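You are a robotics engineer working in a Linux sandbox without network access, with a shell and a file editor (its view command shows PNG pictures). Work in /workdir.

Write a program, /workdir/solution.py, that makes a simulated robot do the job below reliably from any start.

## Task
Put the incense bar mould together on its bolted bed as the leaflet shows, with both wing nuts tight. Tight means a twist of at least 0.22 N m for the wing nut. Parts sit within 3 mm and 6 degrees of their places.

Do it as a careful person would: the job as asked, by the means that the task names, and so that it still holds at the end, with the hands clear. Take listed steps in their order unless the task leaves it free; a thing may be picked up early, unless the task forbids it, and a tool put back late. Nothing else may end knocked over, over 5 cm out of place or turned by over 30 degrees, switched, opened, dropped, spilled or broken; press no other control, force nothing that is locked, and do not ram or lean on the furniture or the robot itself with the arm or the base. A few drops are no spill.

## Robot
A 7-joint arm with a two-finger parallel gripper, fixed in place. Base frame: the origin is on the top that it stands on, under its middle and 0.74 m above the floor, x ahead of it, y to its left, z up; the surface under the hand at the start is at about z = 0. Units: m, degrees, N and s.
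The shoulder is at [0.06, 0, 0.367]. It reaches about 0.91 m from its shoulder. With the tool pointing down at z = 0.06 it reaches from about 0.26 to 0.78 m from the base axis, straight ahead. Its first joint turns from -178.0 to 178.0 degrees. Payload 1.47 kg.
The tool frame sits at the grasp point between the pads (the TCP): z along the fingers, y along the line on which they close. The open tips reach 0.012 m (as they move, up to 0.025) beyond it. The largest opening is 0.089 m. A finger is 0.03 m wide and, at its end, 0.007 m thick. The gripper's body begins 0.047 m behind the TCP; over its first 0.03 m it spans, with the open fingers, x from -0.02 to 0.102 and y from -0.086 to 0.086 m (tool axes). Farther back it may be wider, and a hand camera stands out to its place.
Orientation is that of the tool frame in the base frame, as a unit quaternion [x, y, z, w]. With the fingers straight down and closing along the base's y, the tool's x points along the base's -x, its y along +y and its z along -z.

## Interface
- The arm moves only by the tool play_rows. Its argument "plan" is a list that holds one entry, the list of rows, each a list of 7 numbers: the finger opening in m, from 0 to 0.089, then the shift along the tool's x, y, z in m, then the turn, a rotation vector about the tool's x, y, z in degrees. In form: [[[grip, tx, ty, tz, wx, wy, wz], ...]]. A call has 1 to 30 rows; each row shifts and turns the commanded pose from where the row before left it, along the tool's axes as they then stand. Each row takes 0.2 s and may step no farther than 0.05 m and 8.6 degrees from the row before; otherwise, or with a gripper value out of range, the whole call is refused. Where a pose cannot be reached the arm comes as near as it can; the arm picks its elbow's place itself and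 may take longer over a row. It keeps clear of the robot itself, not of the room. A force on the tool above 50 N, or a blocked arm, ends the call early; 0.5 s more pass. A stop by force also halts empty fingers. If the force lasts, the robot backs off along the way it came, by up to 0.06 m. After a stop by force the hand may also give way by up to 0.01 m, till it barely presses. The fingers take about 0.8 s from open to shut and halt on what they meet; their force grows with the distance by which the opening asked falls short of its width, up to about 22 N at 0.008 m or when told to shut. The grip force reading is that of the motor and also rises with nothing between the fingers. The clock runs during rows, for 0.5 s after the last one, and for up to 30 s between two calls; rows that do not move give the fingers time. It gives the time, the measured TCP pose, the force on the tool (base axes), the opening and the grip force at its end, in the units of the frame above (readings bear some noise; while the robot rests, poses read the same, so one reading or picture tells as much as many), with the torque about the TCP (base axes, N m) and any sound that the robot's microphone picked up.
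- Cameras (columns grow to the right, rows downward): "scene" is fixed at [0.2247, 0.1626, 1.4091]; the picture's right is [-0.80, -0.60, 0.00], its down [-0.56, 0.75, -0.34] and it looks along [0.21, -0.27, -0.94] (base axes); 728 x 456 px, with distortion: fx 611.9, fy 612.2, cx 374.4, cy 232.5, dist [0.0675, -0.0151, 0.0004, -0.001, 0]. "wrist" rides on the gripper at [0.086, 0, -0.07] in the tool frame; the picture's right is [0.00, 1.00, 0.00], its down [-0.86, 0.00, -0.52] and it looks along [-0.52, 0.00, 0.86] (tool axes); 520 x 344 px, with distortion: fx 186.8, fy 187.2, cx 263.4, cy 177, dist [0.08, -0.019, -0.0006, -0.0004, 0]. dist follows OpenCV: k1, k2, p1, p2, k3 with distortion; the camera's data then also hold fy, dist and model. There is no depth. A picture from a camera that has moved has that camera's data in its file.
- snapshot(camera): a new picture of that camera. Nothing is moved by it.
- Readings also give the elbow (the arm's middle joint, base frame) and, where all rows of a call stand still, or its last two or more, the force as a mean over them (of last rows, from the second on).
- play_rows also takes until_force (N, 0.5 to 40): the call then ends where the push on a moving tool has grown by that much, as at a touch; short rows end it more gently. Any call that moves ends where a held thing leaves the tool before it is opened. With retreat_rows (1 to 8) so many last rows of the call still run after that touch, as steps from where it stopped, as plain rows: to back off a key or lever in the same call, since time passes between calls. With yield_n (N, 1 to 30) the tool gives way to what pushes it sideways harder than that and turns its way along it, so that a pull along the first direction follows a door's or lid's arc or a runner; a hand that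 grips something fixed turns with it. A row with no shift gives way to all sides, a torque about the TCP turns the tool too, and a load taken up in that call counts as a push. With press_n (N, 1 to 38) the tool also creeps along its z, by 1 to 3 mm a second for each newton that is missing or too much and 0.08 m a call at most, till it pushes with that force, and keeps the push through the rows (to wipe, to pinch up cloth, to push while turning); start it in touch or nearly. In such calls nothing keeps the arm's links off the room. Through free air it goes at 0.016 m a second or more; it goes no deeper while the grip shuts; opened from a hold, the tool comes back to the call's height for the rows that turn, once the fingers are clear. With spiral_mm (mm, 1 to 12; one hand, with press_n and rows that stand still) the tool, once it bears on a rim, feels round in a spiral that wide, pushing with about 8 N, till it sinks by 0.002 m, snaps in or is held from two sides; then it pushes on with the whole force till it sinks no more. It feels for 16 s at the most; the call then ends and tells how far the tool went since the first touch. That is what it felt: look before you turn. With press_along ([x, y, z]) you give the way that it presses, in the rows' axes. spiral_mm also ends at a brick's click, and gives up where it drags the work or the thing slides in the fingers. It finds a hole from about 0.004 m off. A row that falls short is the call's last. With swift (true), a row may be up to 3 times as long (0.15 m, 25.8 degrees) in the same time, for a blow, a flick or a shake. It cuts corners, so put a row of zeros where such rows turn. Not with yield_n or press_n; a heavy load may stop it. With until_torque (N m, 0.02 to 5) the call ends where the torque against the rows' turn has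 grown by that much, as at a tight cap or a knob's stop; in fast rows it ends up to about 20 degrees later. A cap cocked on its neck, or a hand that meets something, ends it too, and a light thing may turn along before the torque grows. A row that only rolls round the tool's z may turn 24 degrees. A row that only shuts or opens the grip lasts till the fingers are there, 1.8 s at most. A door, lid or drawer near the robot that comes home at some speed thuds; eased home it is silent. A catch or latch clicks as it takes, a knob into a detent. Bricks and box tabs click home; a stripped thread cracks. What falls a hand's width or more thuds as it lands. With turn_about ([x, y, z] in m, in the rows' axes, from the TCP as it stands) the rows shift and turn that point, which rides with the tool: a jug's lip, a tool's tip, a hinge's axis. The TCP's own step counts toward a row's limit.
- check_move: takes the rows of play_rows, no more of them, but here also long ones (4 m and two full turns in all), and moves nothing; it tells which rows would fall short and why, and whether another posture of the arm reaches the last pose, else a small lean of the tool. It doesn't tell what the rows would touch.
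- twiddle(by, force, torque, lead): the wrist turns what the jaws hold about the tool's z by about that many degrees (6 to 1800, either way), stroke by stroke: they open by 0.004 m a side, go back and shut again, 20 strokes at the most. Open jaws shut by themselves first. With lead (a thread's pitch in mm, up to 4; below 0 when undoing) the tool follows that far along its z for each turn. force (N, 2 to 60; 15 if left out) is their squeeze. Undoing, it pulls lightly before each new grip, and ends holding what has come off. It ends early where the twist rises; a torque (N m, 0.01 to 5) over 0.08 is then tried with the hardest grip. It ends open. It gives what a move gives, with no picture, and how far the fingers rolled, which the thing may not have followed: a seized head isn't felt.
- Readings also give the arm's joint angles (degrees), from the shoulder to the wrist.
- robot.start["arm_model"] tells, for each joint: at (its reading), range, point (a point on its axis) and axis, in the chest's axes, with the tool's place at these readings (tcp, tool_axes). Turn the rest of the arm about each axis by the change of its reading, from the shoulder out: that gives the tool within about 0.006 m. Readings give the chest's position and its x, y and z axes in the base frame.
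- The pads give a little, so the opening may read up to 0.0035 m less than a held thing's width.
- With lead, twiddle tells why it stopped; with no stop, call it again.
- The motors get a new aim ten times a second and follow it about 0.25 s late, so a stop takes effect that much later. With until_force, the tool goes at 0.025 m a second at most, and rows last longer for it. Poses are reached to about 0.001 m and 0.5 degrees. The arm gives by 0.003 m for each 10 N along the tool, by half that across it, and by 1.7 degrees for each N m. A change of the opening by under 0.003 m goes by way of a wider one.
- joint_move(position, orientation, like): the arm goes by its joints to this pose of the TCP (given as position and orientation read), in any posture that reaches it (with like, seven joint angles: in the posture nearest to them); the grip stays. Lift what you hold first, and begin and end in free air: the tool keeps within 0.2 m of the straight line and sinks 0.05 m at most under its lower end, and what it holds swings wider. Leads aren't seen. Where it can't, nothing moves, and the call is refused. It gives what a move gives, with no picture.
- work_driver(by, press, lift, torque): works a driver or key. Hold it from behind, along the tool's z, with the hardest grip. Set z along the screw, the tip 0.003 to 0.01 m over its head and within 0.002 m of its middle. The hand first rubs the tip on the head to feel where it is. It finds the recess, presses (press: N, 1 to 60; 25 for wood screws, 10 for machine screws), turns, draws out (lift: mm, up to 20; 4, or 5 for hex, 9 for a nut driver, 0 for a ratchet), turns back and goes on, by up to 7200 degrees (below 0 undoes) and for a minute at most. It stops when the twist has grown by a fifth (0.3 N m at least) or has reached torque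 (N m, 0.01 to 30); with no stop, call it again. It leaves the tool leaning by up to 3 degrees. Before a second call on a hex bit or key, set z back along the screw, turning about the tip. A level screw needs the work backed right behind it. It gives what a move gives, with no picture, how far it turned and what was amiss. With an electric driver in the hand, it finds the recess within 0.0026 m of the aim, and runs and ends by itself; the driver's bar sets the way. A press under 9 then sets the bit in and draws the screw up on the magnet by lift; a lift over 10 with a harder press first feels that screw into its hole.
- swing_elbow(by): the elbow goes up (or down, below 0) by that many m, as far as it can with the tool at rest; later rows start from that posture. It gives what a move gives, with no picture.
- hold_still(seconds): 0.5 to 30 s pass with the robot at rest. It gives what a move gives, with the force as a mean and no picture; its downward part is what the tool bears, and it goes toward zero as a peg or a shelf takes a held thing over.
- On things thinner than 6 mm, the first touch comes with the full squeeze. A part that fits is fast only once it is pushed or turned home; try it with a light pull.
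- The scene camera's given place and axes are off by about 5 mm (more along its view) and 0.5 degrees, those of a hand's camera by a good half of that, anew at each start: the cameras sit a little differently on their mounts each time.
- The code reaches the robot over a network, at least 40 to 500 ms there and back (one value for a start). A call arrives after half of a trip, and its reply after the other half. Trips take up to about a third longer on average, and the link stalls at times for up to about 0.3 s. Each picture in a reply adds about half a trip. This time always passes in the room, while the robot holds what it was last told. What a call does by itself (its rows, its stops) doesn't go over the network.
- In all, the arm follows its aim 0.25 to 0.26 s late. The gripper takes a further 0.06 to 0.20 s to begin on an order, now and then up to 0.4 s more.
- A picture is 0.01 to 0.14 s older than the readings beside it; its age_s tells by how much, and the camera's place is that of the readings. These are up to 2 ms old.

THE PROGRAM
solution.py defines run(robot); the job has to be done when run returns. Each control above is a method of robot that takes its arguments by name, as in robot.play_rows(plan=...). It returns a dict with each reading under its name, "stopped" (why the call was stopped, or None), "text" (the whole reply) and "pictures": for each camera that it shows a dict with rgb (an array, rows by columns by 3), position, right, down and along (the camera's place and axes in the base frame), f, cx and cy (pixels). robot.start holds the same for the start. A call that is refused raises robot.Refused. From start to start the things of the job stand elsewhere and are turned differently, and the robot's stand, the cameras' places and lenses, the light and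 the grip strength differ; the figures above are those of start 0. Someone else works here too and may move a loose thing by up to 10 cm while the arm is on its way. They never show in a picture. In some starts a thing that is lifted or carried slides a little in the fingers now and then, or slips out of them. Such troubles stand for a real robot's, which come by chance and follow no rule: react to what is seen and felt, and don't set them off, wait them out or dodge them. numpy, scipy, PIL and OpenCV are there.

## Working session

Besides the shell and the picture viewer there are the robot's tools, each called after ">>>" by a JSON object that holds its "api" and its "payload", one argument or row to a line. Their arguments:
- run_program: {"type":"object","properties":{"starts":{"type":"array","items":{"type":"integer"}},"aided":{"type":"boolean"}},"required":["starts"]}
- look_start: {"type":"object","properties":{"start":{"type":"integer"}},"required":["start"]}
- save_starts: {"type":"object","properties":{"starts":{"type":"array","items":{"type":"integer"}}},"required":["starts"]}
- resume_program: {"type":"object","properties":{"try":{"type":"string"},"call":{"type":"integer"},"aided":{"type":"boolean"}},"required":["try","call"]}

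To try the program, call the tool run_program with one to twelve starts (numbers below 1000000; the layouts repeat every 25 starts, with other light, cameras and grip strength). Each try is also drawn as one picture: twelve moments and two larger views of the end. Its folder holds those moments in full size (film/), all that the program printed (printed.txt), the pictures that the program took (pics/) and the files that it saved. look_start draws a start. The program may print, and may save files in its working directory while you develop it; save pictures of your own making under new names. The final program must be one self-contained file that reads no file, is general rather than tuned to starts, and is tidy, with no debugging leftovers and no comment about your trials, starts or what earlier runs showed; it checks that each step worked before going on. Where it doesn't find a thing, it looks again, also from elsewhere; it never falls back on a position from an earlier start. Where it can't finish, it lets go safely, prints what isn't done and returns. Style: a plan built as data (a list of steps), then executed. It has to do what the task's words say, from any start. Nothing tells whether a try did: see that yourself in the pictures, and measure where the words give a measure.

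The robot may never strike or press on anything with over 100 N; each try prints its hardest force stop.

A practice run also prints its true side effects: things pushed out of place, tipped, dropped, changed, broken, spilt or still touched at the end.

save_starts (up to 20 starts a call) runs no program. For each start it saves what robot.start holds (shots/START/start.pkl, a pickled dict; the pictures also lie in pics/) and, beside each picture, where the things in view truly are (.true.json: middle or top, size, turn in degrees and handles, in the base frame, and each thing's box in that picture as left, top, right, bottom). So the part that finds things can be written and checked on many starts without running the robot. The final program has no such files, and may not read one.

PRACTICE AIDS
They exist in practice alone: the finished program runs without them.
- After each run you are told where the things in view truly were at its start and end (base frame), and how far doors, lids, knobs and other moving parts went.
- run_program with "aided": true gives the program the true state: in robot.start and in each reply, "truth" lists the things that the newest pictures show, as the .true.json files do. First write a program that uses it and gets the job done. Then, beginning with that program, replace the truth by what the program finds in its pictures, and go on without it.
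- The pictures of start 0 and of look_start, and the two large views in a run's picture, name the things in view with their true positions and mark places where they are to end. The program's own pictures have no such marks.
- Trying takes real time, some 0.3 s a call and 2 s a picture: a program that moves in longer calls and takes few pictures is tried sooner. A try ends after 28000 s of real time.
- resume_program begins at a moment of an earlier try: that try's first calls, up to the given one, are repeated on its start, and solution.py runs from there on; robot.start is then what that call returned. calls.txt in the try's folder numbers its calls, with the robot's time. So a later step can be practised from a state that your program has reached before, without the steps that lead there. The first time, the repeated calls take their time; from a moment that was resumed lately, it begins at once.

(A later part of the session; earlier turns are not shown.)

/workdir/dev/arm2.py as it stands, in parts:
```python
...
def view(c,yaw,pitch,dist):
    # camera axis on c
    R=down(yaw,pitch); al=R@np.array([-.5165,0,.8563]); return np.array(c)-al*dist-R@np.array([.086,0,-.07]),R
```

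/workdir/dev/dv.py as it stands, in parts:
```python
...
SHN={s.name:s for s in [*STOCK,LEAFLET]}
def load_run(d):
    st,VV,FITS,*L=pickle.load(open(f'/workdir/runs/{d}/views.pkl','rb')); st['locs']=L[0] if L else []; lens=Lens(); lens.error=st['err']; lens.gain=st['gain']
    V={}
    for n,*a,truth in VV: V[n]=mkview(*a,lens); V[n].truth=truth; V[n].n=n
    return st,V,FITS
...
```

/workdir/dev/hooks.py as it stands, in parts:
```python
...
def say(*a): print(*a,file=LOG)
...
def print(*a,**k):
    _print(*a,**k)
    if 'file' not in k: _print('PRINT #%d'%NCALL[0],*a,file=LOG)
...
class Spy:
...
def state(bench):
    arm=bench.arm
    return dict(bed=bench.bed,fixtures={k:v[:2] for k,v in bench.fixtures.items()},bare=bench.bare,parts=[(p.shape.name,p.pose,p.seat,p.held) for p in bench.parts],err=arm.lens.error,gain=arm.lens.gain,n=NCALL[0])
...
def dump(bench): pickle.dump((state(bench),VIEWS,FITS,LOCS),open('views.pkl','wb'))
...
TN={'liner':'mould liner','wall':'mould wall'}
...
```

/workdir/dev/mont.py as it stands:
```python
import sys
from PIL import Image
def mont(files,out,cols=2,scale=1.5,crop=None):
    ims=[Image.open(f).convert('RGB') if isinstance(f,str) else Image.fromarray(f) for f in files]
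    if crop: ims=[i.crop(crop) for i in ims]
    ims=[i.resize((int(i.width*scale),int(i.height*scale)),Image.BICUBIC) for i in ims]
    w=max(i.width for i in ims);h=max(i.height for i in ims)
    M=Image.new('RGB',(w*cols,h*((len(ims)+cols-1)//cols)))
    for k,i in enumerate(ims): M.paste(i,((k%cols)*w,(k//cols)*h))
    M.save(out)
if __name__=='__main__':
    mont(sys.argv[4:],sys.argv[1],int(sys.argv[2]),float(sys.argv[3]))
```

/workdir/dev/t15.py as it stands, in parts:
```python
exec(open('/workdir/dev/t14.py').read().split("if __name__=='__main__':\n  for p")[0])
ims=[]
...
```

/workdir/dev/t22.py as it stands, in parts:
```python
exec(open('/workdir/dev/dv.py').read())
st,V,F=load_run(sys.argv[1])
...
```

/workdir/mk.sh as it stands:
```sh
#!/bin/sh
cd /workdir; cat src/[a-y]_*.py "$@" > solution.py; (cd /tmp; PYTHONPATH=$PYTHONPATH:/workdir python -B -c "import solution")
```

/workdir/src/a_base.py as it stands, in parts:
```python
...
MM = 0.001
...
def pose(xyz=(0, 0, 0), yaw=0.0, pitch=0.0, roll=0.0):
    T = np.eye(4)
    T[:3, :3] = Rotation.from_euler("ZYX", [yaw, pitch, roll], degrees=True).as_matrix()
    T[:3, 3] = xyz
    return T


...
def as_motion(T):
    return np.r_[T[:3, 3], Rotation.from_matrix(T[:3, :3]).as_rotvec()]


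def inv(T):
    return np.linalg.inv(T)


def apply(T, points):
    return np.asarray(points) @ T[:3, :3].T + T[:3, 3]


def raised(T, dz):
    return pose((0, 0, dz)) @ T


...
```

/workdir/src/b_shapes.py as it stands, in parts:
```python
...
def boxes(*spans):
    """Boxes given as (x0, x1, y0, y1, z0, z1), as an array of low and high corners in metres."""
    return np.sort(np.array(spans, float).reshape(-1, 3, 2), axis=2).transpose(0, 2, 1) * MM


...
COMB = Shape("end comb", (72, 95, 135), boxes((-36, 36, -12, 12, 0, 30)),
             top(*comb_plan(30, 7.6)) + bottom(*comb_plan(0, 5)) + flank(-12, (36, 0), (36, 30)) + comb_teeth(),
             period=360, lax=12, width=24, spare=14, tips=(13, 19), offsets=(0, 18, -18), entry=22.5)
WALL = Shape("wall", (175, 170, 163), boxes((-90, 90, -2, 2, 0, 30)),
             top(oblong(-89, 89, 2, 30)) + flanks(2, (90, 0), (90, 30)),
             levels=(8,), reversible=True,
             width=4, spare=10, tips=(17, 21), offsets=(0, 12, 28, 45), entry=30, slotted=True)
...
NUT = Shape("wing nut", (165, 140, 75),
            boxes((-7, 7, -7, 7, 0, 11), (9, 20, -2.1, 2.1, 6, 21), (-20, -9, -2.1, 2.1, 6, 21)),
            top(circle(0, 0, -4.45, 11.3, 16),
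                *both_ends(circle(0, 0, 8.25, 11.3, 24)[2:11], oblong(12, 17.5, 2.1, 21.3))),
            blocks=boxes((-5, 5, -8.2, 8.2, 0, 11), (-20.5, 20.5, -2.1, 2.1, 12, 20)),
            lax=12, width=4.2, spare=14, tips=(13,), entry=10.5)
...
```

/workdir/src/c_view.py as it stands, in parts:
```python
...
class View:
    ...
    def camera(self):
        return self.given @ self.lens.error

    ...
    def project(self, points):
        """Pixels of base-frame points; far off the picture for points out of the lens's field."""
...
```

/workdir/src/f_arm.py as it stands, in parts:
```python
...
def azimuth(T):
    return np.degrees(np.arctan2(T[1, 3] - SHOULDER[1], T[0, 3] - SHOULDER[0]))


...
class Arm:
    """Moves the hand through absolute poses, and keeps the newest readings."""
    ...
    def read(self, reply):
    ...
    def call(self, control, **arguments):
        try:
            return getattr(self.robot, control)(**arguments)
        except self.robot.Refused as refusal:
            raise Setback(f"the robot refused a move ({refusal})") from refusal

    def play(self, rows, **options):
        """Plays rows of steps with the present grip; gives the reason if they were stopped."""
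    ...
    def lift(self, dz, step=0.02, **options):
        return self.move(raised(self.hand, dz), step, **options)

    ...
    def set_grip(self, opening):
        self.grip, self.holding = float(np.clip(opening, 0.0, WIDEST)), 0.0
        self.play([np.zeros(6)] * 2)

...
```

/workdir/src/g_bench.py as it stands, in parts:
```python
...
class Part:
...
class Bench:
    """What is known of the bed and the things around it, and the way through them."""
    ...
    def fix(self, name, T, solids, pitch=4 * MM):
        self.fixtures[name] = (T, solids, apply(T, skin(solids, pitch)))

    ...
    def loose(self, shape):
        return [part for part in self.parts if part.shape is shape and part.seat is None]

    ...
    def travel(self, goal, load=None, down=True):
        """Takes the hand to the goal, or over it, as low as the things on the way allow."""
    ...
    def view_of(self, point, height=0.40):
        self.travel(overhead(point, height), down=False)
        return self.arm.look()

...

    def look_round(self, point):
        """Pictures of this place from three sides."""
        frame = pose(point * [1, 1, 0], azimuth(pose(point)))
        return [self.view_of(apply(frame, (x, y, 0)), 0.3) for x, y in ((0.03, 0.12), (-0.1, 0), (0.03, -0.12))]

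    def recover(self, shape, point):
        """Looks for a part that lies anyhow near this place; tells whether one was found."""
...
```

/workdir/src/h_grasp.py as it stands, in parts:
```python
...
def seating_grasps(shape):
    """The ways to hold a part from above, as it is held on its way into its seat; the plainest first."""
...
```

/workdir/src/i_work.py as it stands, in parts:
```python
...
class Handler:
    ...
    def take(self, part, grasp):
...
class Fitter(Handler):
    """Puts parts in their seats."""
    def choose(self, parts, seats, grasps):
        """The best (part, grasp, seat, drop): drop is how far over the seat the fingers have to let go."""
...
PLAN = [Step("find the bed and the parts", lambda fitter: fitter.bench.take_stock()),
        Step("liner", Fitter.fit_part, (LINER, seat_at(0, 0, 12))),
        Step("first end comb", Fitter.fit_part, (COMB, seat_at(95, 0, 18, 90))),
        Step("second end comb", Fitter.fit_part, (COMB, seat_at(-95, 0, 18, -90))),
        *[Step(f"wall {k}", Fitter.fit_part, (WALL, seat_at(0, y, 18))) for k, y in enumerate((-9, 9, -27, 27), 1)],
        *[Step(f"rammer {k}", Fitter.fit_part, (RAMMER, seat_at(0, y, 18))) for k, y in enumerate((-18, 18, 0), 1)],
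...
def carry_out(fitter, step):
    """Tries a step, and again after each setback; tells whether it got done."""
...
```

View /tmp/m.png

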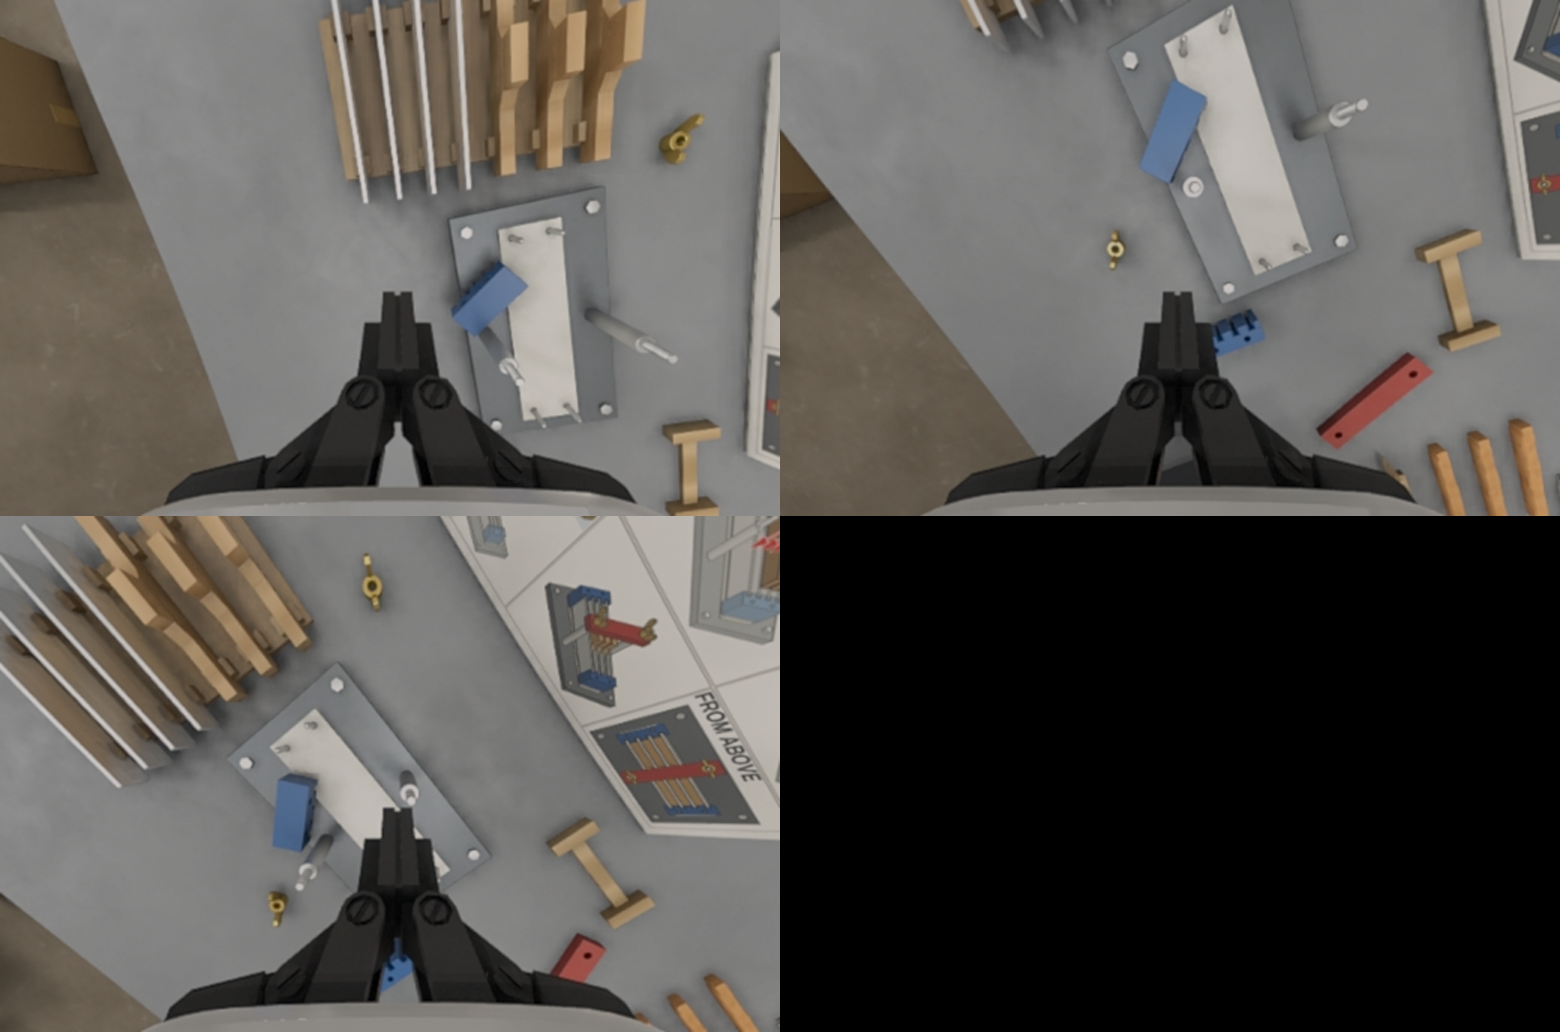

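```bash
cd /workdir && python - <<'E'
import re
p='src/g_bench.py'; s=open(p).read()
s=s.replace('''    def look_round(self, point):
        """Pictures of this place from three sides."""
        frame = pose(point * [1, 1, 0], azimuth(pose(point)))
        return [self.view_of(apply(frame, (x, y, 0)), 0.3) for x, y in ((0.03, 0.12), (-0.1, 0), (0.03, -0.12))]
''','''    def look_round(self, point, height=0.3):
        """Pictures of this place from three sides."""
        frame = pose(point * [1, 1, 0], azimuth(pose(point)))
        return [self.view_of(apply(frame, (x * height, y * height, 0)), height)
                for x, y in ((0.07, 0.4), (-0.35, 0), (0.07, -0.4))]
''')
open(p,'w').write(s)
E
cat > dev/tail_drop.py <<'E'
class GiveUp(Exception): pass
DROPS=[]; KNOWN=[]
def record(bench,part,how):
    st=state(bench); shape=part.shape; point=part.pose[:3,3].copy()
    vs=bench.look_round(point); name=TN.get(shape.name,shape.name)
    ts={tuple(t['centre']):t for v in VIEWS[-3:] for t in v[-1] if t['name']==name}.values()
    kn=[apply(p.pose,[0,0,p.shape.size[2]/2]) for p in bench.parts if p.shape is shape]+[c for n,c in KNOWN if n==name]
    ts=[t for t in ts if all(np.linalg.norm(t['centre']-c)>.005 for c in kn)]
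    if not ts: say('DROP lost',name); return
    t=min(ts,key=lambda t:np.linalg.norm(t['centre']-point)); c=np.array(t['centre']); KNOWN.append((name,c))
    r=np.linalg.norm(shape.size)/2/MM*.8
    bench.fix('junk%d'%len(KNOWN),pose(c*[1,1,0]),boxes((-r,r,-r,r,0,t['foot_top_z'][1]/MM)),8*MM)
    near=bench.look_round(c,.2)
    DROPS.append(dict(name=shape.name,pose=part.pose,views=[v.n for v in vs],near=[v.n for v in near],truth=t,st=st,how=how))
    say('DROP',how,name,np.round(point*1000),t)
    del bench.fixtures['junk%d'%len(KNOWN)]
    if t['tilt']<5 and shape is not WALL or t['foot_top_z'][1]>.025: bench.fix('junk%d'%len(KNOWN),pose(c*[1,1,0]),boxes((-15,15,-15,15,0,t['foot_top_z'][1]/MM)),8*MM)
_search=Bench.search
def search(s,shape):
    while s.lost:
        part=s.lost.pop()
        if not s.recover(part.shape,part.pose[:3,3]): record(s,part,'natural')
    if not s.loose(shape): raise GiveUp()
Bench.search=search
def run(robot):
    arm=Arm(Spy(robot)); bench=Bench(arm); fitter=Fitter(arm,bench)
    rng=np.random.default_rng(int(robot.start['pictures']['wrist']['rgb'].sum()))
    k=rng.choice([1,1,2,4,5,6,8,9,11])
    try:
        carry_out(fitter,PLAN[0]); done=1
        try:
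            for step in PLAN[1:k]:
                say('STEP',step.title)
                if not carry_out(fitter,step): break
                done+=1
        except GiveUp: done+=1
        rest=PLAN[done:]; pick=sorted(rng.permutation(len(rest))[:7]); pick=sorted(set(pick)|{0,len(rest)-1,len(rest)-2})
        for step in [rest[i] for i in pick]:
            shape,seat=step.arguments; seat=bench.bed@seat
            try:
                say('STEP drop',step.title)
                if not bench.loose(shape): continue
                gs=seating_grasps(shape)
                ch=fitter.choose(bench.loose(shape),[raised(seat,.03)@pose(yaw=y) for y in (0,180)],gs)
                if not ch: continue
                part,grasp,seat,_=ch; fitter.take(part,grasp)
                def follow(poses,rest=0,**o):
                    steps=[as_motion(inv(a)@b) for a,b in zip([arm.hand]+poses,poses)]
                    n=int(rng.uniform(.15,1)*len(steps))
                    rows=[[0. if i<n else min(arm.opening+.008,.089),*map(float,v[:3]),*map(float,np.degrees(v[3:]))] for i,v in enumerate(steps)][:min(n+2,30)]
                    arm.read(arm.call('play_rows',plan=[rows])); arm.grip=rows[-1][0]; arm.holding=0; arm.play([np.zeros(6)]*2); raise GiveUp()
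                arm.follow=follow
                try: bench.travel(raised(seat,shape.entry*MM-.014)@inv(part.held),part)
                except GiveUp: pass
                finally: del arm.follow
                part.pose,part.held=arm.hand@part.held,None; bench.parts.remove(part); arm.lift(.05); arm.set_grip(0)
                record(bench,part,'forced')
            except Setback as e:
                print(step.title,e)
                for p in [p for p in bench.parts if p.held is not None]:
                    p.pose,p.held=arm.hand@p.held,None; bench.parts.remove(p); arm.set_grip(arm.opening+.01); arm.lift(.05); record(bench,p,'natural')
                arm.lift(.04)
    except Exception: print(traceback.format_exc())
    finally: dump(bench); pickle.dump(DROPS,open('drops.pkl','wb'))
E
./mk.sh dev/hooks.py dev/tail_drop.py
```

```text
(no output)
```

>>> {"api": "run_program", "payload": {
  "starts": [15,16,17,18,19,20,21,22,23,24],
  "aided": true
}}

```text
start 15: the program ran to its end; ended at 259 s after 157 calls; force stops 0; side effects: none; picture: runs/016_start15/film.png
truly, at the start (base frame, m): mould liner middle [0.168, -0.345, 0.017], turned 176.0 degrees; end comb middle [0.354, -0.117, 0.015], turned -79.0 degrees; end comb middle [0.17, -0.142, 0.015], turned -152.0 degrees; mould wall middle [0.689, -0.093, 0.023], turned 177.0 degrees; mould wall middle [0.688, -0.124, 0.023], turned 177.0 degrees; mould wall middle [0.686, -0.155, 0.023], turned 177.0 degrees; mould wall middle [0.684, -0.186, 0.023], turned 177.0 degrees; rammer middle [0.682, -0.224, 0.032], turned 177.0 degrees; rammer middle [0.68, -0.264, 0.032], turned 177.0 degrees; rammer middle [0.678, -0.304, 0.032], turned 177.0 degrees; press bar middle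 [0.092, -0.201, 0.006], turned -179.0 degrees; wing nut middle [0.442, -0.348, 0.011], turned -36.0 degrees; wing nut middle [0.333, -0.376, 0.011], turned 76.0 degrees
truly, at the end (base frame, m): mould liner middle [0.351, -0.286, 0.019], turned 151.0 degrees; end comb middle [0.395, -0.086, 0.012], turned 164.0 degrees; end comb middle [0.17, -0.142, 0.015], turned -152.0 degrees; mould wall middle [0.682, -0.1, 0.023], turned 178.0 degrees; mould wall middle [0.625, -0.18, 0.025], turned 177.0 degrees; mould wall middle [0.679, -0.162, 0.023], turned 178.0 degrees; mould wall middle [0.681, -0.193, 0.023], turned 178.0 degrees; rammer middle [0.676, -0.231, 0.032], turned 178.0 degrees; rammer middle [0.674, -0.271, 0.032], turned 178.0 degrees; rammer middle [0.673, -0.311, 0.032], turned 178.0 degrees; press bar middle [0.092, -0.201, 0.006], turned -179.0 degrees; wing nut middle [0.439, -0.343, 0.013], turned -33.0 degrees; wing nut middle [0.364, -0.352, 0.011], turned 54.0 degrees; liner rest middle [0.168, -0.345, 0.007], turned 176.0 degrees; mould leaflet middle [0.435, -0.534, 0.133], turned 180.0 degrees; square incense bar middle [-0.06, -0.357, 0.008], turned -90.0 degrees
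truly, parts that move: brown mailer right inner wall turns from 90 (shut) to 0 (open) degrees: -0 at the start, -0 to -0 on the way, -0 at the end; brown mailer right wall top turns from 90 (shut) to 0 (open) degrees: -0 at the start, -0 to -0 on the way, -0 at the end
wall 2 the fingers missed the wall
wall 3 the wall is not where it was
rammer 2 the rammer is not where it was
rammer 3 the rammer is not where it was
first wing nut the wing nut is not where it was

start 16: the program ran to its end; ended at 488 s after 303 calls; force stops 0; side effects: none; picture: runs/016_start16/film.png
truly, at the start (base frame, m): mould liner middle [0.236, -0.385, 0.017], turned -177.0 degrees; end comb middle [0.531, -0.356, 0.015], turned 83.0 degrees; end comb middle [0.305, -0.071, 0.015], turned 133.0 degrees; mould wall middle [0.69, -0.147, 0.023], turned -174.0 degrees; mould wall middle [0.693, -0.178, 0.023], turned -174.0 degrees; mould wall middle [0.696, -0.209, 0.023], turned -174.0 degrees; mould wall middle [0.7, -0.24, 0.023], turned -174.0 degrees; rammer middle [0.479, -0.033, 0.024], turned -130.0 degrees; rammer middle [0.708, -0.317, 0.032], turned -174.0 degrees; rammer middle [0.712, -0.357, 0.032], turned -174.0 degrees; press bar middle [0.172, -0.147, 0.006], turned -170.0 degrees; wing nut middle [0.093, -0.227, 0.011], turned 83.0 degrees; wing nut middle [0.236, -0.174, 0.011], turned -175.0 degrees
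truly, at the end (base frame, m): mould liner middle [0.436, -0.22, 0.015], turned 0.0 degrees; end comb middle [0.34, -0.22, 0.033], turned 180.0 degrees; end comb middle [0.53, -0.22, 0.033], turned 0.0 degrees; mould wall middle [0.611, -0.182, 0.045], turned -177.0 degrees; mould wall middle [0.668, -0.188, 0.033], turned -175.0 degrees; mould wall middle [0.696, -0.208, 0.023], turned -174.0 degrees; mould wall middle [0.433, -0.246, 0.048], turned 180.0 degrees; rammer middle [0.434, -0.226, 0.042], turned 179.0 degrees; rammer middle [0.708, -0.317, 0.032], turned -174.0 degrees; rammer middle [0.712, -0.357, 0.032], turned -174.0 degrees; press bar middle [0.181, -0.158, 0.006], turned -170.0 degrees; wing nut middle [0.117, -0.246, 0.011], turned 92.0 degrees; wing nut middle [0.249, -0.178, 0.011], turned -176.0 degrees; notched divider middle [-0.06, -0.216, 0.023], turned 180.0 degrees; long divider middle [-0.06, -0.248, 0.023], turned -180.0 degrees; notched divider middle [-0.06, -0.184, 0.023], turned 180.0 degrees
truly, parts that move: brown mailer right inner wall turns from 90 (shut) to 0 (open) degrees: -0 at the start, -0 to -0 on the way, -0 at the end
wall 4 the fingers met something beside the wall

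start 17: the program ran to its end; ended at 407 s after 223 calls; force stops 0; side effects: none; picture: runs/016_start17/film.png
truly, at the start (base frame, m): mould liner middle [0.169, -0.348, 0.017], turned -172.0 degrees; end comb middle [0.443, -0.397, 0.015], turned 140.0 degrees; end comb middle [0.322, -0.129, 0.015], turned 164.0 degrees; mould wall middle [0.701, -0.236, 0.023], turned -176.0 degrees; mould wall middle [0.703, -0.267, 0.023], turned -176.0 degrees; mould wall middle [0.705, -0.298, 0.023], turned -176.0 degrees; mould wall middle [0.708, -0.329, 0.023], turned -176.0 degrees; rammer middle [0.71, -0.367, 0.032], turned -176.0 degrees; rammer middle [0.621, -0.042, 0.024], turned 48.0 degrees; rammer middle [0.716, -0.446, 0.032], turned -176.0 degrees; press bar middle [0.113, -0.242, 0.006], turned 108.0 degrees; wing nut middle [0.323, -0.364, 0.011], turned 102.0 degrees; wing nut middle [0.308, -0.431, 0.011], turned -109.0 degrees; long divider middle [-0.06, -0.298, 0.023], turned -180.0 degrees; notched divider middle [-0.06, -0.266, 0.023], turned 180.0 degrees; notched divider middle [-0.06, -0.234, 0.023], turned 180.0 degrees
truly, at the end (base frame, m): mould liner middle [0.303, -0.362, 0.021], turned -170.0 degrees; end comb middle [0.385, -0.315, 0.034], turned 163.0 degrees; end comb middle [0.322, -0.129, 0.015], turned 164.0 degrees; mould wall middle [0.548, -0.271, 0.018], turned 177.0 degrees; mould wall middle [0.603, -0.3, 0.029], turned -167.0 degrees; mould wall middle [0.707, -0.298, 0.023], turned -176.0 degrees; mould wall middle [0.708, -0.328, 0.023], turned -176.0 degrees; rammer middle [0.551, -0.359, 0.018], turned -141.0 degrees; rammer middle [0.582, -0.078, 0.006], turned 39.0 degrees;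 rammer middle [0.716, -0.446, 0.032], turned -176.0 degrees; press bar middle [0.36, -0.293, 0.024], turned 161.0 degrees; wing nut middle [0.3, -0.399, 0.008], turned 48.0 degrees; wing nut middle [0.453, -0.303, 0.023], turned -107.0 degrees; liner rest middle [0.169, -0.348, 0.007], turned -172.0 degrees; mould leaflet middle [0.435, -0.584, 0.133], turned 180.0 degrees; square incense bar middle [-0.06, -0.36, 0.008], turned -90.0 degrees
truly, parts that move: brown mailer right inner wall turns from 90 (shut) to 0 (open) degrees: -0 at the start, -0 to -0 on the way, -0 at the end; brown mailer right wall top turns from 90 (shut) to 0 (open) degrees: -0 at the start, -0 to -0 on the way, -0 at the end
second wing nut the wing nut is not where it was

start 18: the program ran to its end; ended at 663 s after 390 calls; force stops 1, the hardest at 50 N; side effects: none; picture: runs/016_start18/film.png
truly, at the start (base frame, m): mould liner middle [0.177, -0.418, 0.017], turned -172.0 degrees; end comb middle [0.353, -0.085, 0.015], turned -88.0 degrees; end comb middle [0.473, -0.124, 0.015], turned -156.0 degrees; mould wall middle [0.685, -0.16, 0.023], turned 178.0 degrees; mould wall middle [0.683, -0.191, 0.023], turned 178.0 degrees; mould wall middle [0.682, -0.222, 0.023], turned 178.0 degrees; mould wall middle [0.681, -0.253, 0.023], turned 178.0 degrees; rammer middle [0.679, -0.291, 0.032], turned 178.0 degrees; rammer middle [0.494, -0.381, 0.024], turned 170.0 degrees; rammer middle [0.676, -0.371, 0.032], turned 178.0 degrees; press bar middle [0.174, -0.262, 0.006], turned -174.0 degrees; wing nut middle [0.348, -0.395, 0.011], turned -141.0 degrees; wing nut middle [0.245, -0.241, 0.011], turned 36.0 degrees
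truly, at the end (base frame, m): mould liner middle [0.436, -0.27, 0.015], turned 180.0 degrees; end comb middle [0.53, -0.27, 0.033], turned -1.0 degrees; end comb middle [0.34, -0.27, 0.033], turned 180.0 degrees; mould wall middle [0.436, -0.278, 0.033], turned 180.0 degrees; mould wall middle [0.435, -0.296, 0.033], turned -180.0 degrees; mould wall middle [0.435, -0.261, 0.033], turned 180.0 degrees; mould wall middle [0.434, -0.244, 0.033], turned -180.0 degrees; rammer middle [0.434, -0.287, 0.042], turned -180.0 degrees; rammer middle [0.471, -0.447, 0.006], turned 174.0 degrees; rammer middle [0.469, -0.271, 0.072], turned -180.0 degrees; press bar middle [0.232, -0.28, 0.006], turned -150.0 degrees; wing nut middle [0.437, -0.235, 0.04], turned -155.0 degrees; wing nut middle [0.317, -0.28, 0.023], turned 91.0 degrees; liner rest middle [0.177, -0.418, 0.007], turned -172.0 degrees; notched divider middle [-0.06, -0.266, 0.023], turned 180.0 degrees; long divider middle [-0.06, -0.298, 0.023], turned -180.0 degrees
truly, parts that move: brown mailer right inner wall turns from 90 (shut) to 0 (open) degrees: -0 at the start, -0 to -0 on the way, -0 at the end; brown mailer right wall top turns from 90 (shut) to 0 (open) degrees: -0 at the start, -0 to -0 on the way, -0 at the end
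rammer 1: the part has slipped in the fingers or out of them

start 19: the program ran to its end; ended at 471 s after 304 calls; force stops 0; side effects: none; picture: runs/016_start19/film.png
truly, at the start (base frame, m): mould liner middle [0.187, -0.425, 0.017], turned -180.0 degrees; end comb middle [0.176, -0.359, 0.015], turned 87.0 degrees; end comb middle [0.379, -0.079, 0.015], turned -99.0 degrees; mould wall middle [0.64, -0.236, 0.023], turned -171.0 degrees; mould wall middle [0.645, -0.267, 0.023], turned -171.0 degrees; mould wall middle [0.65, -0.297, 0.023], turned -171.0 degrees; mould wall middle [0.655, -0.328, 0.023], turned -171.0 degrees; rammer middle [0.531, -0.136, 0.024], turned -169.0 degrees; rammer middle [0.48, -0.413, 0.024], turned -34.0 degrees; rammer middle [0.674, -0.444, 0.032], turned -171.0 degrees; press bar middle [0.061, -0.267, 0.006], turned -154.0 degrees; wing nut middle [0.039, -0.425, 0.011], turned 156.0 degrees; wing nut middle [0.337, -0.148, 0.011], turned -126.0 degrees; mould leaflet middle [0.385, -0.584, 0.133], turned 180.0 degrees
truly, at the end (base frame, m): mould liner middle [0.385, -0.27, 0.015], turned 180.0 degrees; end comb middle [0.48, -0.27, 0.033], turned 0.0 degrees; end comb middle [0.29, -0.27, 0.033], turned 180.0 degrees; mould wall middle [0.573, -0.28, 0.031], turned -165.0 degrees; mould wall middle [0.385, -0.279, 0.033], turned -180.0 degrees; mould wall middle [0.554, -0.319, 0.019], turned -166.0 degrees; mould wall middle [0.655, -0.327, 0.023], turned -171.0 degrees; rammer middle [0.495, -0.255, 0.054], turned -135.0 degrees; rammer middle [0.381, -0.409, 0.006], turned 6.0 degrees; rammer middle [0.383, -0.246, 0.041], turned -175.0 degrees; press bar middle [0.319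, -0.219, 0.032], turned -2.0 degrees; wing nut middle [0.383, -0.158, 0.008], turned 152.0 degrees; wing nut middle [0.334, -0.142, 0.011], turned -164.0 degrees; liner rest middle [0.187, -0.425, 0.007], turned -180.0 degrees; parts rack middle [0.657, -0.339, 0.009], turned -171.0 degrees; mould leaflet middle [0.385, -0.584, 0.133], turned 180.0 degrees
truly, parts that move: brown mailer right inner wall turns from 90 (shut) to 0 (open) degrees: -0 at the start, -0 to -0 on the way, -0 at the end
second wing nut the wing nut is not where it was

start 20: the program ran to its end; ended at 497 s after 319 calls; force stops 0; side effects: none; picture: runs/016_start20/film.png
truly, at the start (base frame, m): mould liner middle [0.392, -0.226, 0.017], turned -137.0 degrees; end comb middle [0.262, -0.062, 0.015], turned -138.0 degrees; end comb middle [0.195, 0.032, 0.015], turned -157.0 degrees; mould wall middle [0.581, 0.251, 0.023], turned -131.0 degrees; mould wall middle [0.604, 0.231, 0.023], turned -131.0 degrees; mould wall middle [0.628, 0.211, 0.023], turned -131.0 degrees; mould wall middle [0.651, 0.19, 0.023], turned -131.0 degrees; rammer middle [0.68, 0.166, 0.032], turned -131.0 degrees; rammer middle [0.426, 0.268, 0.024], turned -119.0 degrees; rammer middle [0.508, -0.04, 0.024], turned 69.0 degrees; press bar middle [0.198, -0.209, 0.006], turned -160.0 degrees; wing nut middle [0.287, 0.137, 0.011], turned -173.0 degrees; wing nut middle [0.243, -0.121, 0.011], turned -95.0 degrees; mould leaflet middle [0.65, -0.176, 0.133], turned -135.0 degrees
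truly, at the end (base frame, m): mould liner middle [0.428, 0.046, 0.015], turned 45.0 degrees; end comb middle [0.495, 0.113, 0.033], turned 45.0 degrees; end comb middle [0.361, -0.022, 0.033], turned -136.0 degrees; mould wall middle [0.401, 0.068, 0.057], turned -135.0 degrees; mould wall middle [0.433, 0.038, 0.033], turned -135.0 degrees; mould wall middle [0.422, 0.051, 0.033], turned -135.0 degrees; mould wall middle [0.452, 0.032, 0.048], turned -135.0 degrees; rammer middle [0.44, 0.033, 0.042], turned -135.0 degrees; rammer middle [0.416, 0.057, 0.042], turned -135.0 degrees; rammer middle [0.428, 0.045, 0.042], turned -135.0 degrees; press bar middle [0.339, -0.103, 0.006], turned 51.0 degrees; wing nut middle [0.242, 0.084, 0.011], turned 177.0 degrees; wing nut middle [0.318, -0.118, 0.011], turned -47.0 degrees; liner rest middle [0.392, -0.226, 0.007], turned -137.0 degrees; long divider middle [0.098, -0.324, 0.023], turned -135.0 degrees; notched divider middle [0.075, -0.301, 0.023], turned -135.0 degrees
truly, parts that move: brown mailer right inner wall turns from 90 (shut) to 0 (open) degrees: -0 at the start, -0 to -0 on the way, -0 at the end; brown mailer right wall top turns from 90 (shut) to 0 (open) degrees: -0 at the start, -0 to -0 on the way, -0 at the end
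first wing nut the wing nut is not where it was

start 21: the program ran to its end; ended at 448 s after 262 calls; force stops 0; side effects: none; picture: runs/016_start21/film.png
truly, at the start (base frame, m): mould liner middle [0.265, -0.425, 0.017], turned 180.0 degrees; end comb middle [0.439, -0.139, 0.015], turned -101.0 degrees; end comb middle [0.429, -0.399, 0.015], turned 43.0 degrees; mould wall middle [0.754, -0.117, 0.023], turned 173.0 degrees; mould wall middle [0.75, -0.148, 0.023], turned 173.0 degrees; mould wall middle [0.747, -0.178, 0.023], turned 173.0 degrees; mould wall middle [0.743, -0.209, 0.023], turned 173.0 degrees; rammer middle [0.589, -0.42, 0.024], turned -166.0 degrees; rammer middle [0.733, -0.286, 0.032], turned 173.0 degrees; rammer middle [0.728, -0.326, 0.032], turned 173.0 degrees; press bar middle [0.25, -0.299, 0.006], turned -163.0 degrees; wing nut middle [0.308, -0.15, 0.011], turned 163.0 degrees; wing nut middle [0.324, -0.206, 0.011], turned -148.0 degrees; parts rack middle [0.741, -0.221, 0.009], turned 173.0 degrees
truly, at the end (base frame, m): mould liner middle [0.485, -0.27, 0.015], turned 180.0 degrees; end comb middle [0.439, -0.139, 0.015], turned -101.0 degrees; end comb middle [0.509, -0.31, 0.029], turned -90.0 degrees; mould wall middle [0.698, -0.163, 0.022], turned 174.0 degrees; mould wall middle [0.628, -0.211, 0.019], turned -180.0 degrees; mould wall middle [0.746, -0.179, 0.023], turned 173.0 degrees; mould wall middle [0.705, -0.243, 0.02], turned -178.0 degrees; rammer middle [0.474, -0.245, 0.026], turned 177.0 degrees; rammer middle [0.733, -0.287, 0.032], turned 173.0 degrees; rammer middle [0.728, -0.326, 0.032], turned 173.0 degrees; press bar middle [0.324, -0.303, 0.006],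 turned -169.0 degrees; wing nut middle [0.34, -0.161, 0.011], turned 166.0 degrees; wing nut middle [0.386, -0.227, 0.024], turned -70.0 degrees; liner rest middle [0.265, -0.425, 0.007], turned 180.0 degrees; notched divider middle [-0.01, -0.266, 0.023], turned 180.0 degrees; long divider middle [-0.01, -0.298, 0.023], turned -180.0 degrees
truly, parts that move: brown mailer right inner wall turns from 90 (shut) to 0 (open) degrees: -0 at the start, -0 to -0 on the way, -0 at the end; brown mailer right wall top turns from 90 (shut) to 0 (open) degrees: -0 at the start, -0 to -0 on the way, -0 at the end

start 22: the program ran to its end; ended at 383 s after 243 calls; force stops 0; side effects: none; picture: runs/016_start22/film.png
truly, at the start (base frame, m): mould liner middle [0.382, -0.219, 0.017], turned -135.0 degrees; end comb middle [0.24, -0.032, 0.015], turned 22.0 degrees; end comb middle [0.186, -0.075, 0.015], turned -145.0 degrees; mould wall middle [0.526, 0.329, 0.023], turned -139.0 degrees; mould wall middle [0.546, 0.306, 0.023], turned -139.0 degrees; mould wall middle [0.566, 0.283, 0.023], turned -139.0 degrees; mould wall middle [0.587, 0.259, 0.023], turned -139.0 degrees; rammer middle [0.59, 0.008, 0.024], turned 50.0 degrees; rammer middle [0.638, 0.2, 0.032], turned -139.0 degrees; rammer middle [0.664, 0.17, 0.032], turned -139.0 degrees; press bar middle [0.204, -0.17, 0.006], turned -133.0 degrees; wing nut middle [0.495, -0.111, 0.011], turned -104.0 degrees; wing nut middle [0.226, -0.273, 0.011], turned 24.0 degrees; parts rack middle [0.595, 0.25, 0.009], turned -139.0 degrees; mould leaflet middle [0.65, -0.176, 0.133], turned -135.0 degrees
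truly, at the end (base frame, m): mould liner middle [0.405, -0.13, 0.011], turned -133.0 degrees; end comb middle [0.28, -0.007, 0.019], turned 46.0 degrees; mould wall middle [0.526, 0.329, 0.023], turned -139.0 degrees; mould wall middle [0.546, 0.306, 0.023], turned -139.0 degrees; mould wall middle [0.57, 0.214, 0.02], turned -140.0 degrees; mould wall middle [0.435, 0.07, 0.026], turned -139.0 degrees; rammer middle [0.59, 0.008, 0.024], turned 50.0 degrees; rammer middle [0.472, 0.069, 0.027], turned -135.0 degrees; rammer middle [0.664, 0.17, 0.032], turned -139.0 degrees; press bar middle [0.207, -0.175, 0.006], turned -132.0 degrees; wing nut middle [0.471, -0.011, 0.023], turned -130.0 degrees; wing nut middle [0.387, -0.06, 0.023], turned 155.0 degrees; liner rest middle [0.381, -0.219, 0.007], turned -135.0 degrees; mould leaflet middle [0.65, -0.176, 0.133], turned -135.0 degrees; parts rack middle [0.595, 0.25, 0.009], turned -139.0 degrees; square incense bar middle [0.141, -0.368, 0.008], turned -45.0 degrees
truly, parts that move: brown mailer right inner wall turns from 90 (shut) to 0 (open) degrees: -0 at the start, -0 to -0 on the way, -0 at the end; brown mailer right wall top turns from 90 (shut) to 0 (open) degrees: -0 at the start, -0 to -0 on the way, -0 at the end

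start 23: the program ran to its end; ended at 486 s after 313 calls; force stops 0; side effects: none; picture: runs/016_start23/film.png
truly, at the start (base frame, m): mould liner middle [0.184, -0.372, 0.017], turned -172.0 degrees; end comb middle [0.261, -0.099, 0.015], turned 117.0 degrees; end comb middle [0.226, -0.229, 0.015], turned -149.0 degrees; mould wall middle [0.682, -0.162, 0.023], turned -167.0 degrees; mould wall middle [0.689, -0.193, 0.023], turned -167.0 degrees; mould wall middle [0.695, -0.223, 0.023], turned -167.0 degrees; mould wall middle [0.702, -0.253, 0.023], turned -167.0 degrees; rammer middle [0.484, -0.396, 0.024], turned -1.0 degrees; rammer middle [0.484, -0.338, 0.024], turned 165.0 degrees; rammer middle [0.729, -0.368, 0.032], turned -167.0 degrees; press bar middle [0.109, -0.198, 0.006], turned 176.0 degrees; wing nut middle [0.361, -0.375, 0.011], turned 145.0 degrees; wing nut middle [0.45, -0.044, 0.011], turned 64.0 degrees; mould leaflet middle [0.435, -0.534, 0.133], turned -180.0 degrees; square incense bar middle [-0.06, -0.357, 0.008], turned -90.0 degrees; square incense bar middle [-0.06, -0.404, 0.008], turned -90.0 degrees
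truly, at the end (base frame, m): mould liner middle [0.436, -0.22, 0.015], turned 0.0 degrees; end comb middle [0.34, -0.221, 0.033], turned 179.0 degrees; end comb middle [0.53, -0.22, 0.033], turned 1.0 degrees; mould wall middle [0.434, -0.229, 0.033], turned 180.0 degrees; mould wall middle [0.435, -0.212, 0.033], turned 180.0 degrees; mould wall middle [0.62, -0.26, 0.02], turned -169.0 degrees; mould wall middle [0.548, -0.238, 0.048], turned -167.0 degrees; rammer middle [0.481, -0.342, 0.017], turned 21.0 degrees; rammer middle [0.482, -0.373, 0.006], turned 172.0 degrees; rammer middle [0.625, -0.288, 0.026], turned -178.0 degrees; press bar middle [0.098, -0.216, 0.006], turned 175.0 degrees; wing nut middle [0.3, -0.321, 0.011], turned 142.0 degrees; wing nut middle [0.45, -0.044, 0.011], turned 64.0 degrees; parts rack middle [0.705, -0.265, 0.009], turned -167.0 degrees; liner rest middle [0.184, -0.372, 0.007], turned -172.0 degrees
truly, parts that move: brown mailer right inner wall turns from 90 (shut) to 0 (open) degrees: -0 at the start, -0 to -0 on the way, -0 at the end
first wing nut the wing nut is not where it was
second wing nut the wing nut is not where it was

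start 24: the program ran to its end; ended at 346 s after 222 calls; force stops 0; side effects: none; picture: runs/016_start24/film.png
truly, at the start (base frame, m): mould liner middle [0.435, 0.169, 0.017], turned -87.0 degrees; end comb middle [0.419, 0.369, 0.015], turned -143.0 degrees; end comb middle [0.282, 0.142, 0.015], turned -153.0 degrees; mould wall middle [0.198, 0.641, 0.023], turned -93.0 degrees; mould wall middle [0.229, 0.64, 0.023], turned -93.0 degrees; mould wall middle [0.26, 0.638, 0.023], turned -93.0 degrees; mould wall middle [0.291, 0.637, 0.023], turned -93.0 degrees; rammer middle [0.329, 0.635, 0.032], turned -93.0 degrees; rammer middle [0.369, 0.633, 0.032], turned -93.0 degrees; rammer middle [0.409, 0.631, 0.032], turned -93.0 degrees; press bar middle [0.272, 0.031, 0.006], turned -98.0 degrees; wing nut middle [0.36, 0.232, 0.011], turned -83.0 degrees; wing nut middle [0.297, 0.214, 0.011], turned -150.0 degrees
truly, at the end (base frame, m): mould liner middle [0.263, 0.387, 0.042], turned -95.0 degrees; end comb middle [0.447, 0.377, 0.012], turned -19.0 degrees; end comb middle [0.317, 0.28, 0.03], turned -24.0 degrees; mould wall middle [0.198, 0.641, 0.023], turned -93.0 degrees; mould wall middle [0.229, 0.64, 0.023], turned -93.0 degrees; mould wall middle [0.313, 0.431, 0.017], turned -115.0 degrees; mould wall middle [0.291, 0.637, 0.023], turned -93.0 degrees; rammer middle [0.327, 0.424, 0.023], turned -102.0 degrees; rammer middle [0.369, 0.633, 0.032], turned -93.0 degrees; rammer middle [0.409, 0.631, 0.032], turned -93.0 degrees; press bar middle [0.31, 0.094, 0.006], turned -97.0 degrees; wing nut middle [0.338, 0.36, 0.023], turned -89.0 degrees; wing nut middle [0.243, 0.264, 0.023], turned -24.0 degrees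; liner rest middle [0.435, 0.169, 0.007], turned -87.0 degrees; mould leaflet middle [0.584, 0.385, 0.133], turned -90.0 degrees; parts rack middle [0.303, 0.636, 0.009], turned -93.0 degrees
truly, parts that move: brown mailer right inner wall turns from 90 (shut) to 0 (open) degrees: -0 at the start, -0 to -0 on the way, -0 at the end
liner the hand did not get there (stopped in row 6: the arm was blocked (arm near the robot's body); the commanded pose is now the measured one)
```

```bash
cd /workdir && cat > dev/dd.py <<'E'
exec(open('/workdir/dev/dv.py').read())
def load_drops(pat='016_*'):
    out=[]
    for d in sorted(glob.glob('/workdir/runs/'+pat+'/drops.pkl')):
        r=d.split('/')[3]; D=pickle.load(open(d,'rb'))
        if not D: continue
        st,V,_=load_run(r)
        for k,x in enumerate(D):
            x['id']=r.split('start')[1]+'.%d'%k; x['V']=[V[n] for n in x['views']]; x['N']=[V[n] for n in x['near']]; x['shape']=SHN[x['name']]; out.append(x)
    return out
def bench_of(st):
    b=Bench(None); b.bed=st['bed']
    for k,(T,s) in st['fixtures'].items():
        if not k.startswith('junk'): b.fix(k,T,s,4*MM if k not in('stand','leaflet') else 11*MM)
    b.parts=[Part(SHN[n],T,seat=seat) for n,T,seat,held in st['parts']]; b.bare=st['bare']; return b
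def patch(view,c,r,size,tag=''):
    u=view.project(np.array(c)); r=r*187/np.linalg.norm(view.camera[:3,3]-c); k=size/2/r
    M=np.array([[k,0,size/2-k*u[0]],[0,k,size/2-k*u[1]]])
    im=cv2.warpAffine((255*(np.clip(view.rgb,0,255)/255)**.8).astype(np.uint8),M,(size,size),flags=cv2.INTER_CUBIC)
    cv2.putText(im,tag,(3,14),0,.5,(255,255,0),1); return im,M
if __name__=='__main__':
    D=[x for x in load_drops() if x['name'] in sys.argv[1].split(',')]
    for x in D: print(x['id'],x['name'],x['how'][0],x['truth']['tilt'],x['truth']['foot_top_z'],np.round((x['truth']['centre']-x['pose'][:3,3])*1000),'fall from %.0f'%(x['pose'][2,3]*1000))
    mont([patch(x['N'][1] if x['shape'] in (NUT,COMB) else x['V'][1],x['truth']['centre'],x['shape'].size[0]*.55+.015,int(sys.argv[2]),x['id']+' t%d'%x['truth']['tilt'])[0] for x in D],'/tmp/m.png',int(sys.argv[3]),1)
E
python dev/dd.py "wall,rammer" 250 6
```

```text
15.2 wall f 24 [0.008, 0.045] [ 20.   2. -28.] fall from 54
16.0 wall f 0 [0.018, 0.048] [ 18.   8. -29.] fall from 62
16.1 wall f 15 [0.008, 0.083] [ 36.  10. -17.] fall from 62
16.2 wall f 10 [0.018, 0.078] [  0.  -2. -18.] fall from 66
16.3 rammer f 0 [0.018, 0.065] [ -2.  -6. -44.] fall from 86
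17.2 wall f 23 [0.012, 0.041] [ 13.   7. -36.] fall from 63
17.3 wall f 18 [0.008, 0.043] [ 23.  -2. -62.] fall from 88
17.4 rammer f 90 [0.0, 0.013] [  2.  55. -30.] fall from 36
17.5 rammer f 53 [-0.001, 0.038] [ 57. -62. -93.] fall from 111
18.0 rammer n 90 [0.0, 0.013] [  35. -159.  -93.] fall from 99
18.1 rammer f 0 [0.048, 0.095] [ 32. -21.  -4.] fall from 76
19.0 wall f 16 [0.008, 0.085] [ 55. -10. -16.] fall from 62
19.1 wall f 17 [0.008, 0.082] [ 37.   8. -55.] fall from 100
19.2 rammer f 90 [0.048, 0.061] [ 17. -42. -55.] fall from 109
19.3 rammer f 90 [0.0, 0.013] [ -63.  -67. -104.] fall from 110
19.4 rammer f 121 [0.005, 0.077] [ -3.  22. -24.] fall from 65
20.0 wall f 10 [0.018, 0.079] [  7.   5. -60.] fall from 108
20.1 wall f 0 [0.048, 0.078] [-3. -0. -2.] fall from 65
20.2 rammer f 0 [0.018, 0.065] [  2.  -1. -22.] fall from 64
20.3 rammer f 11 [0.018, 0.094] [-2.  0. -9.] fall from 65
20.4 rammer f 0 [0.018, 0.065] [ -8.   5. -64.] fall from 106
21.1 wall f 18 [0.008, 0.038] [ 38.  34. -30.] fall from 53
21.2 wall f 41 [0.008, 0.04] [ 35.  23. -88.] fall from 112
21.3 wall f 90 [0.018, 0.022] [ 28. -20. -35.] fall from 55
21.4 rammer f 72 [0.012, 0.041] [-12.  24. -37.] fall from 63
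22.3 wall f 90 [0.018, 0.022] [ 28.  12. -34.] fall from 54
22.4 wall f 0 [0.012, 0.042] [ 17.  12. -36.] fall from 63
22.5 rammer f 104 [0.006, 0.049] [ 29.  -4. -33.] fall from 60
23.0 wall f 14 [0.008, 0.08] [ 24.   2. -40.] fall from 84
23.1 wall f 94 [0.016, 0.08] [ 55. -27. -43.] fall from 91
23.2 rammer f 103 [-0.006, 0.04] [ 24. -55. -96.] fall from 113
23.3 rammer f 73 [0.007, 0.045] [ 15.  23. -26.] fall from 52
24.2 wall f 89 [0.012, 0.021] [ 32.  30. -49.] fall from 66
24.3 rammer f 99 [0.009, 0.036] [ 47.   8. -45.] fall from 68
```

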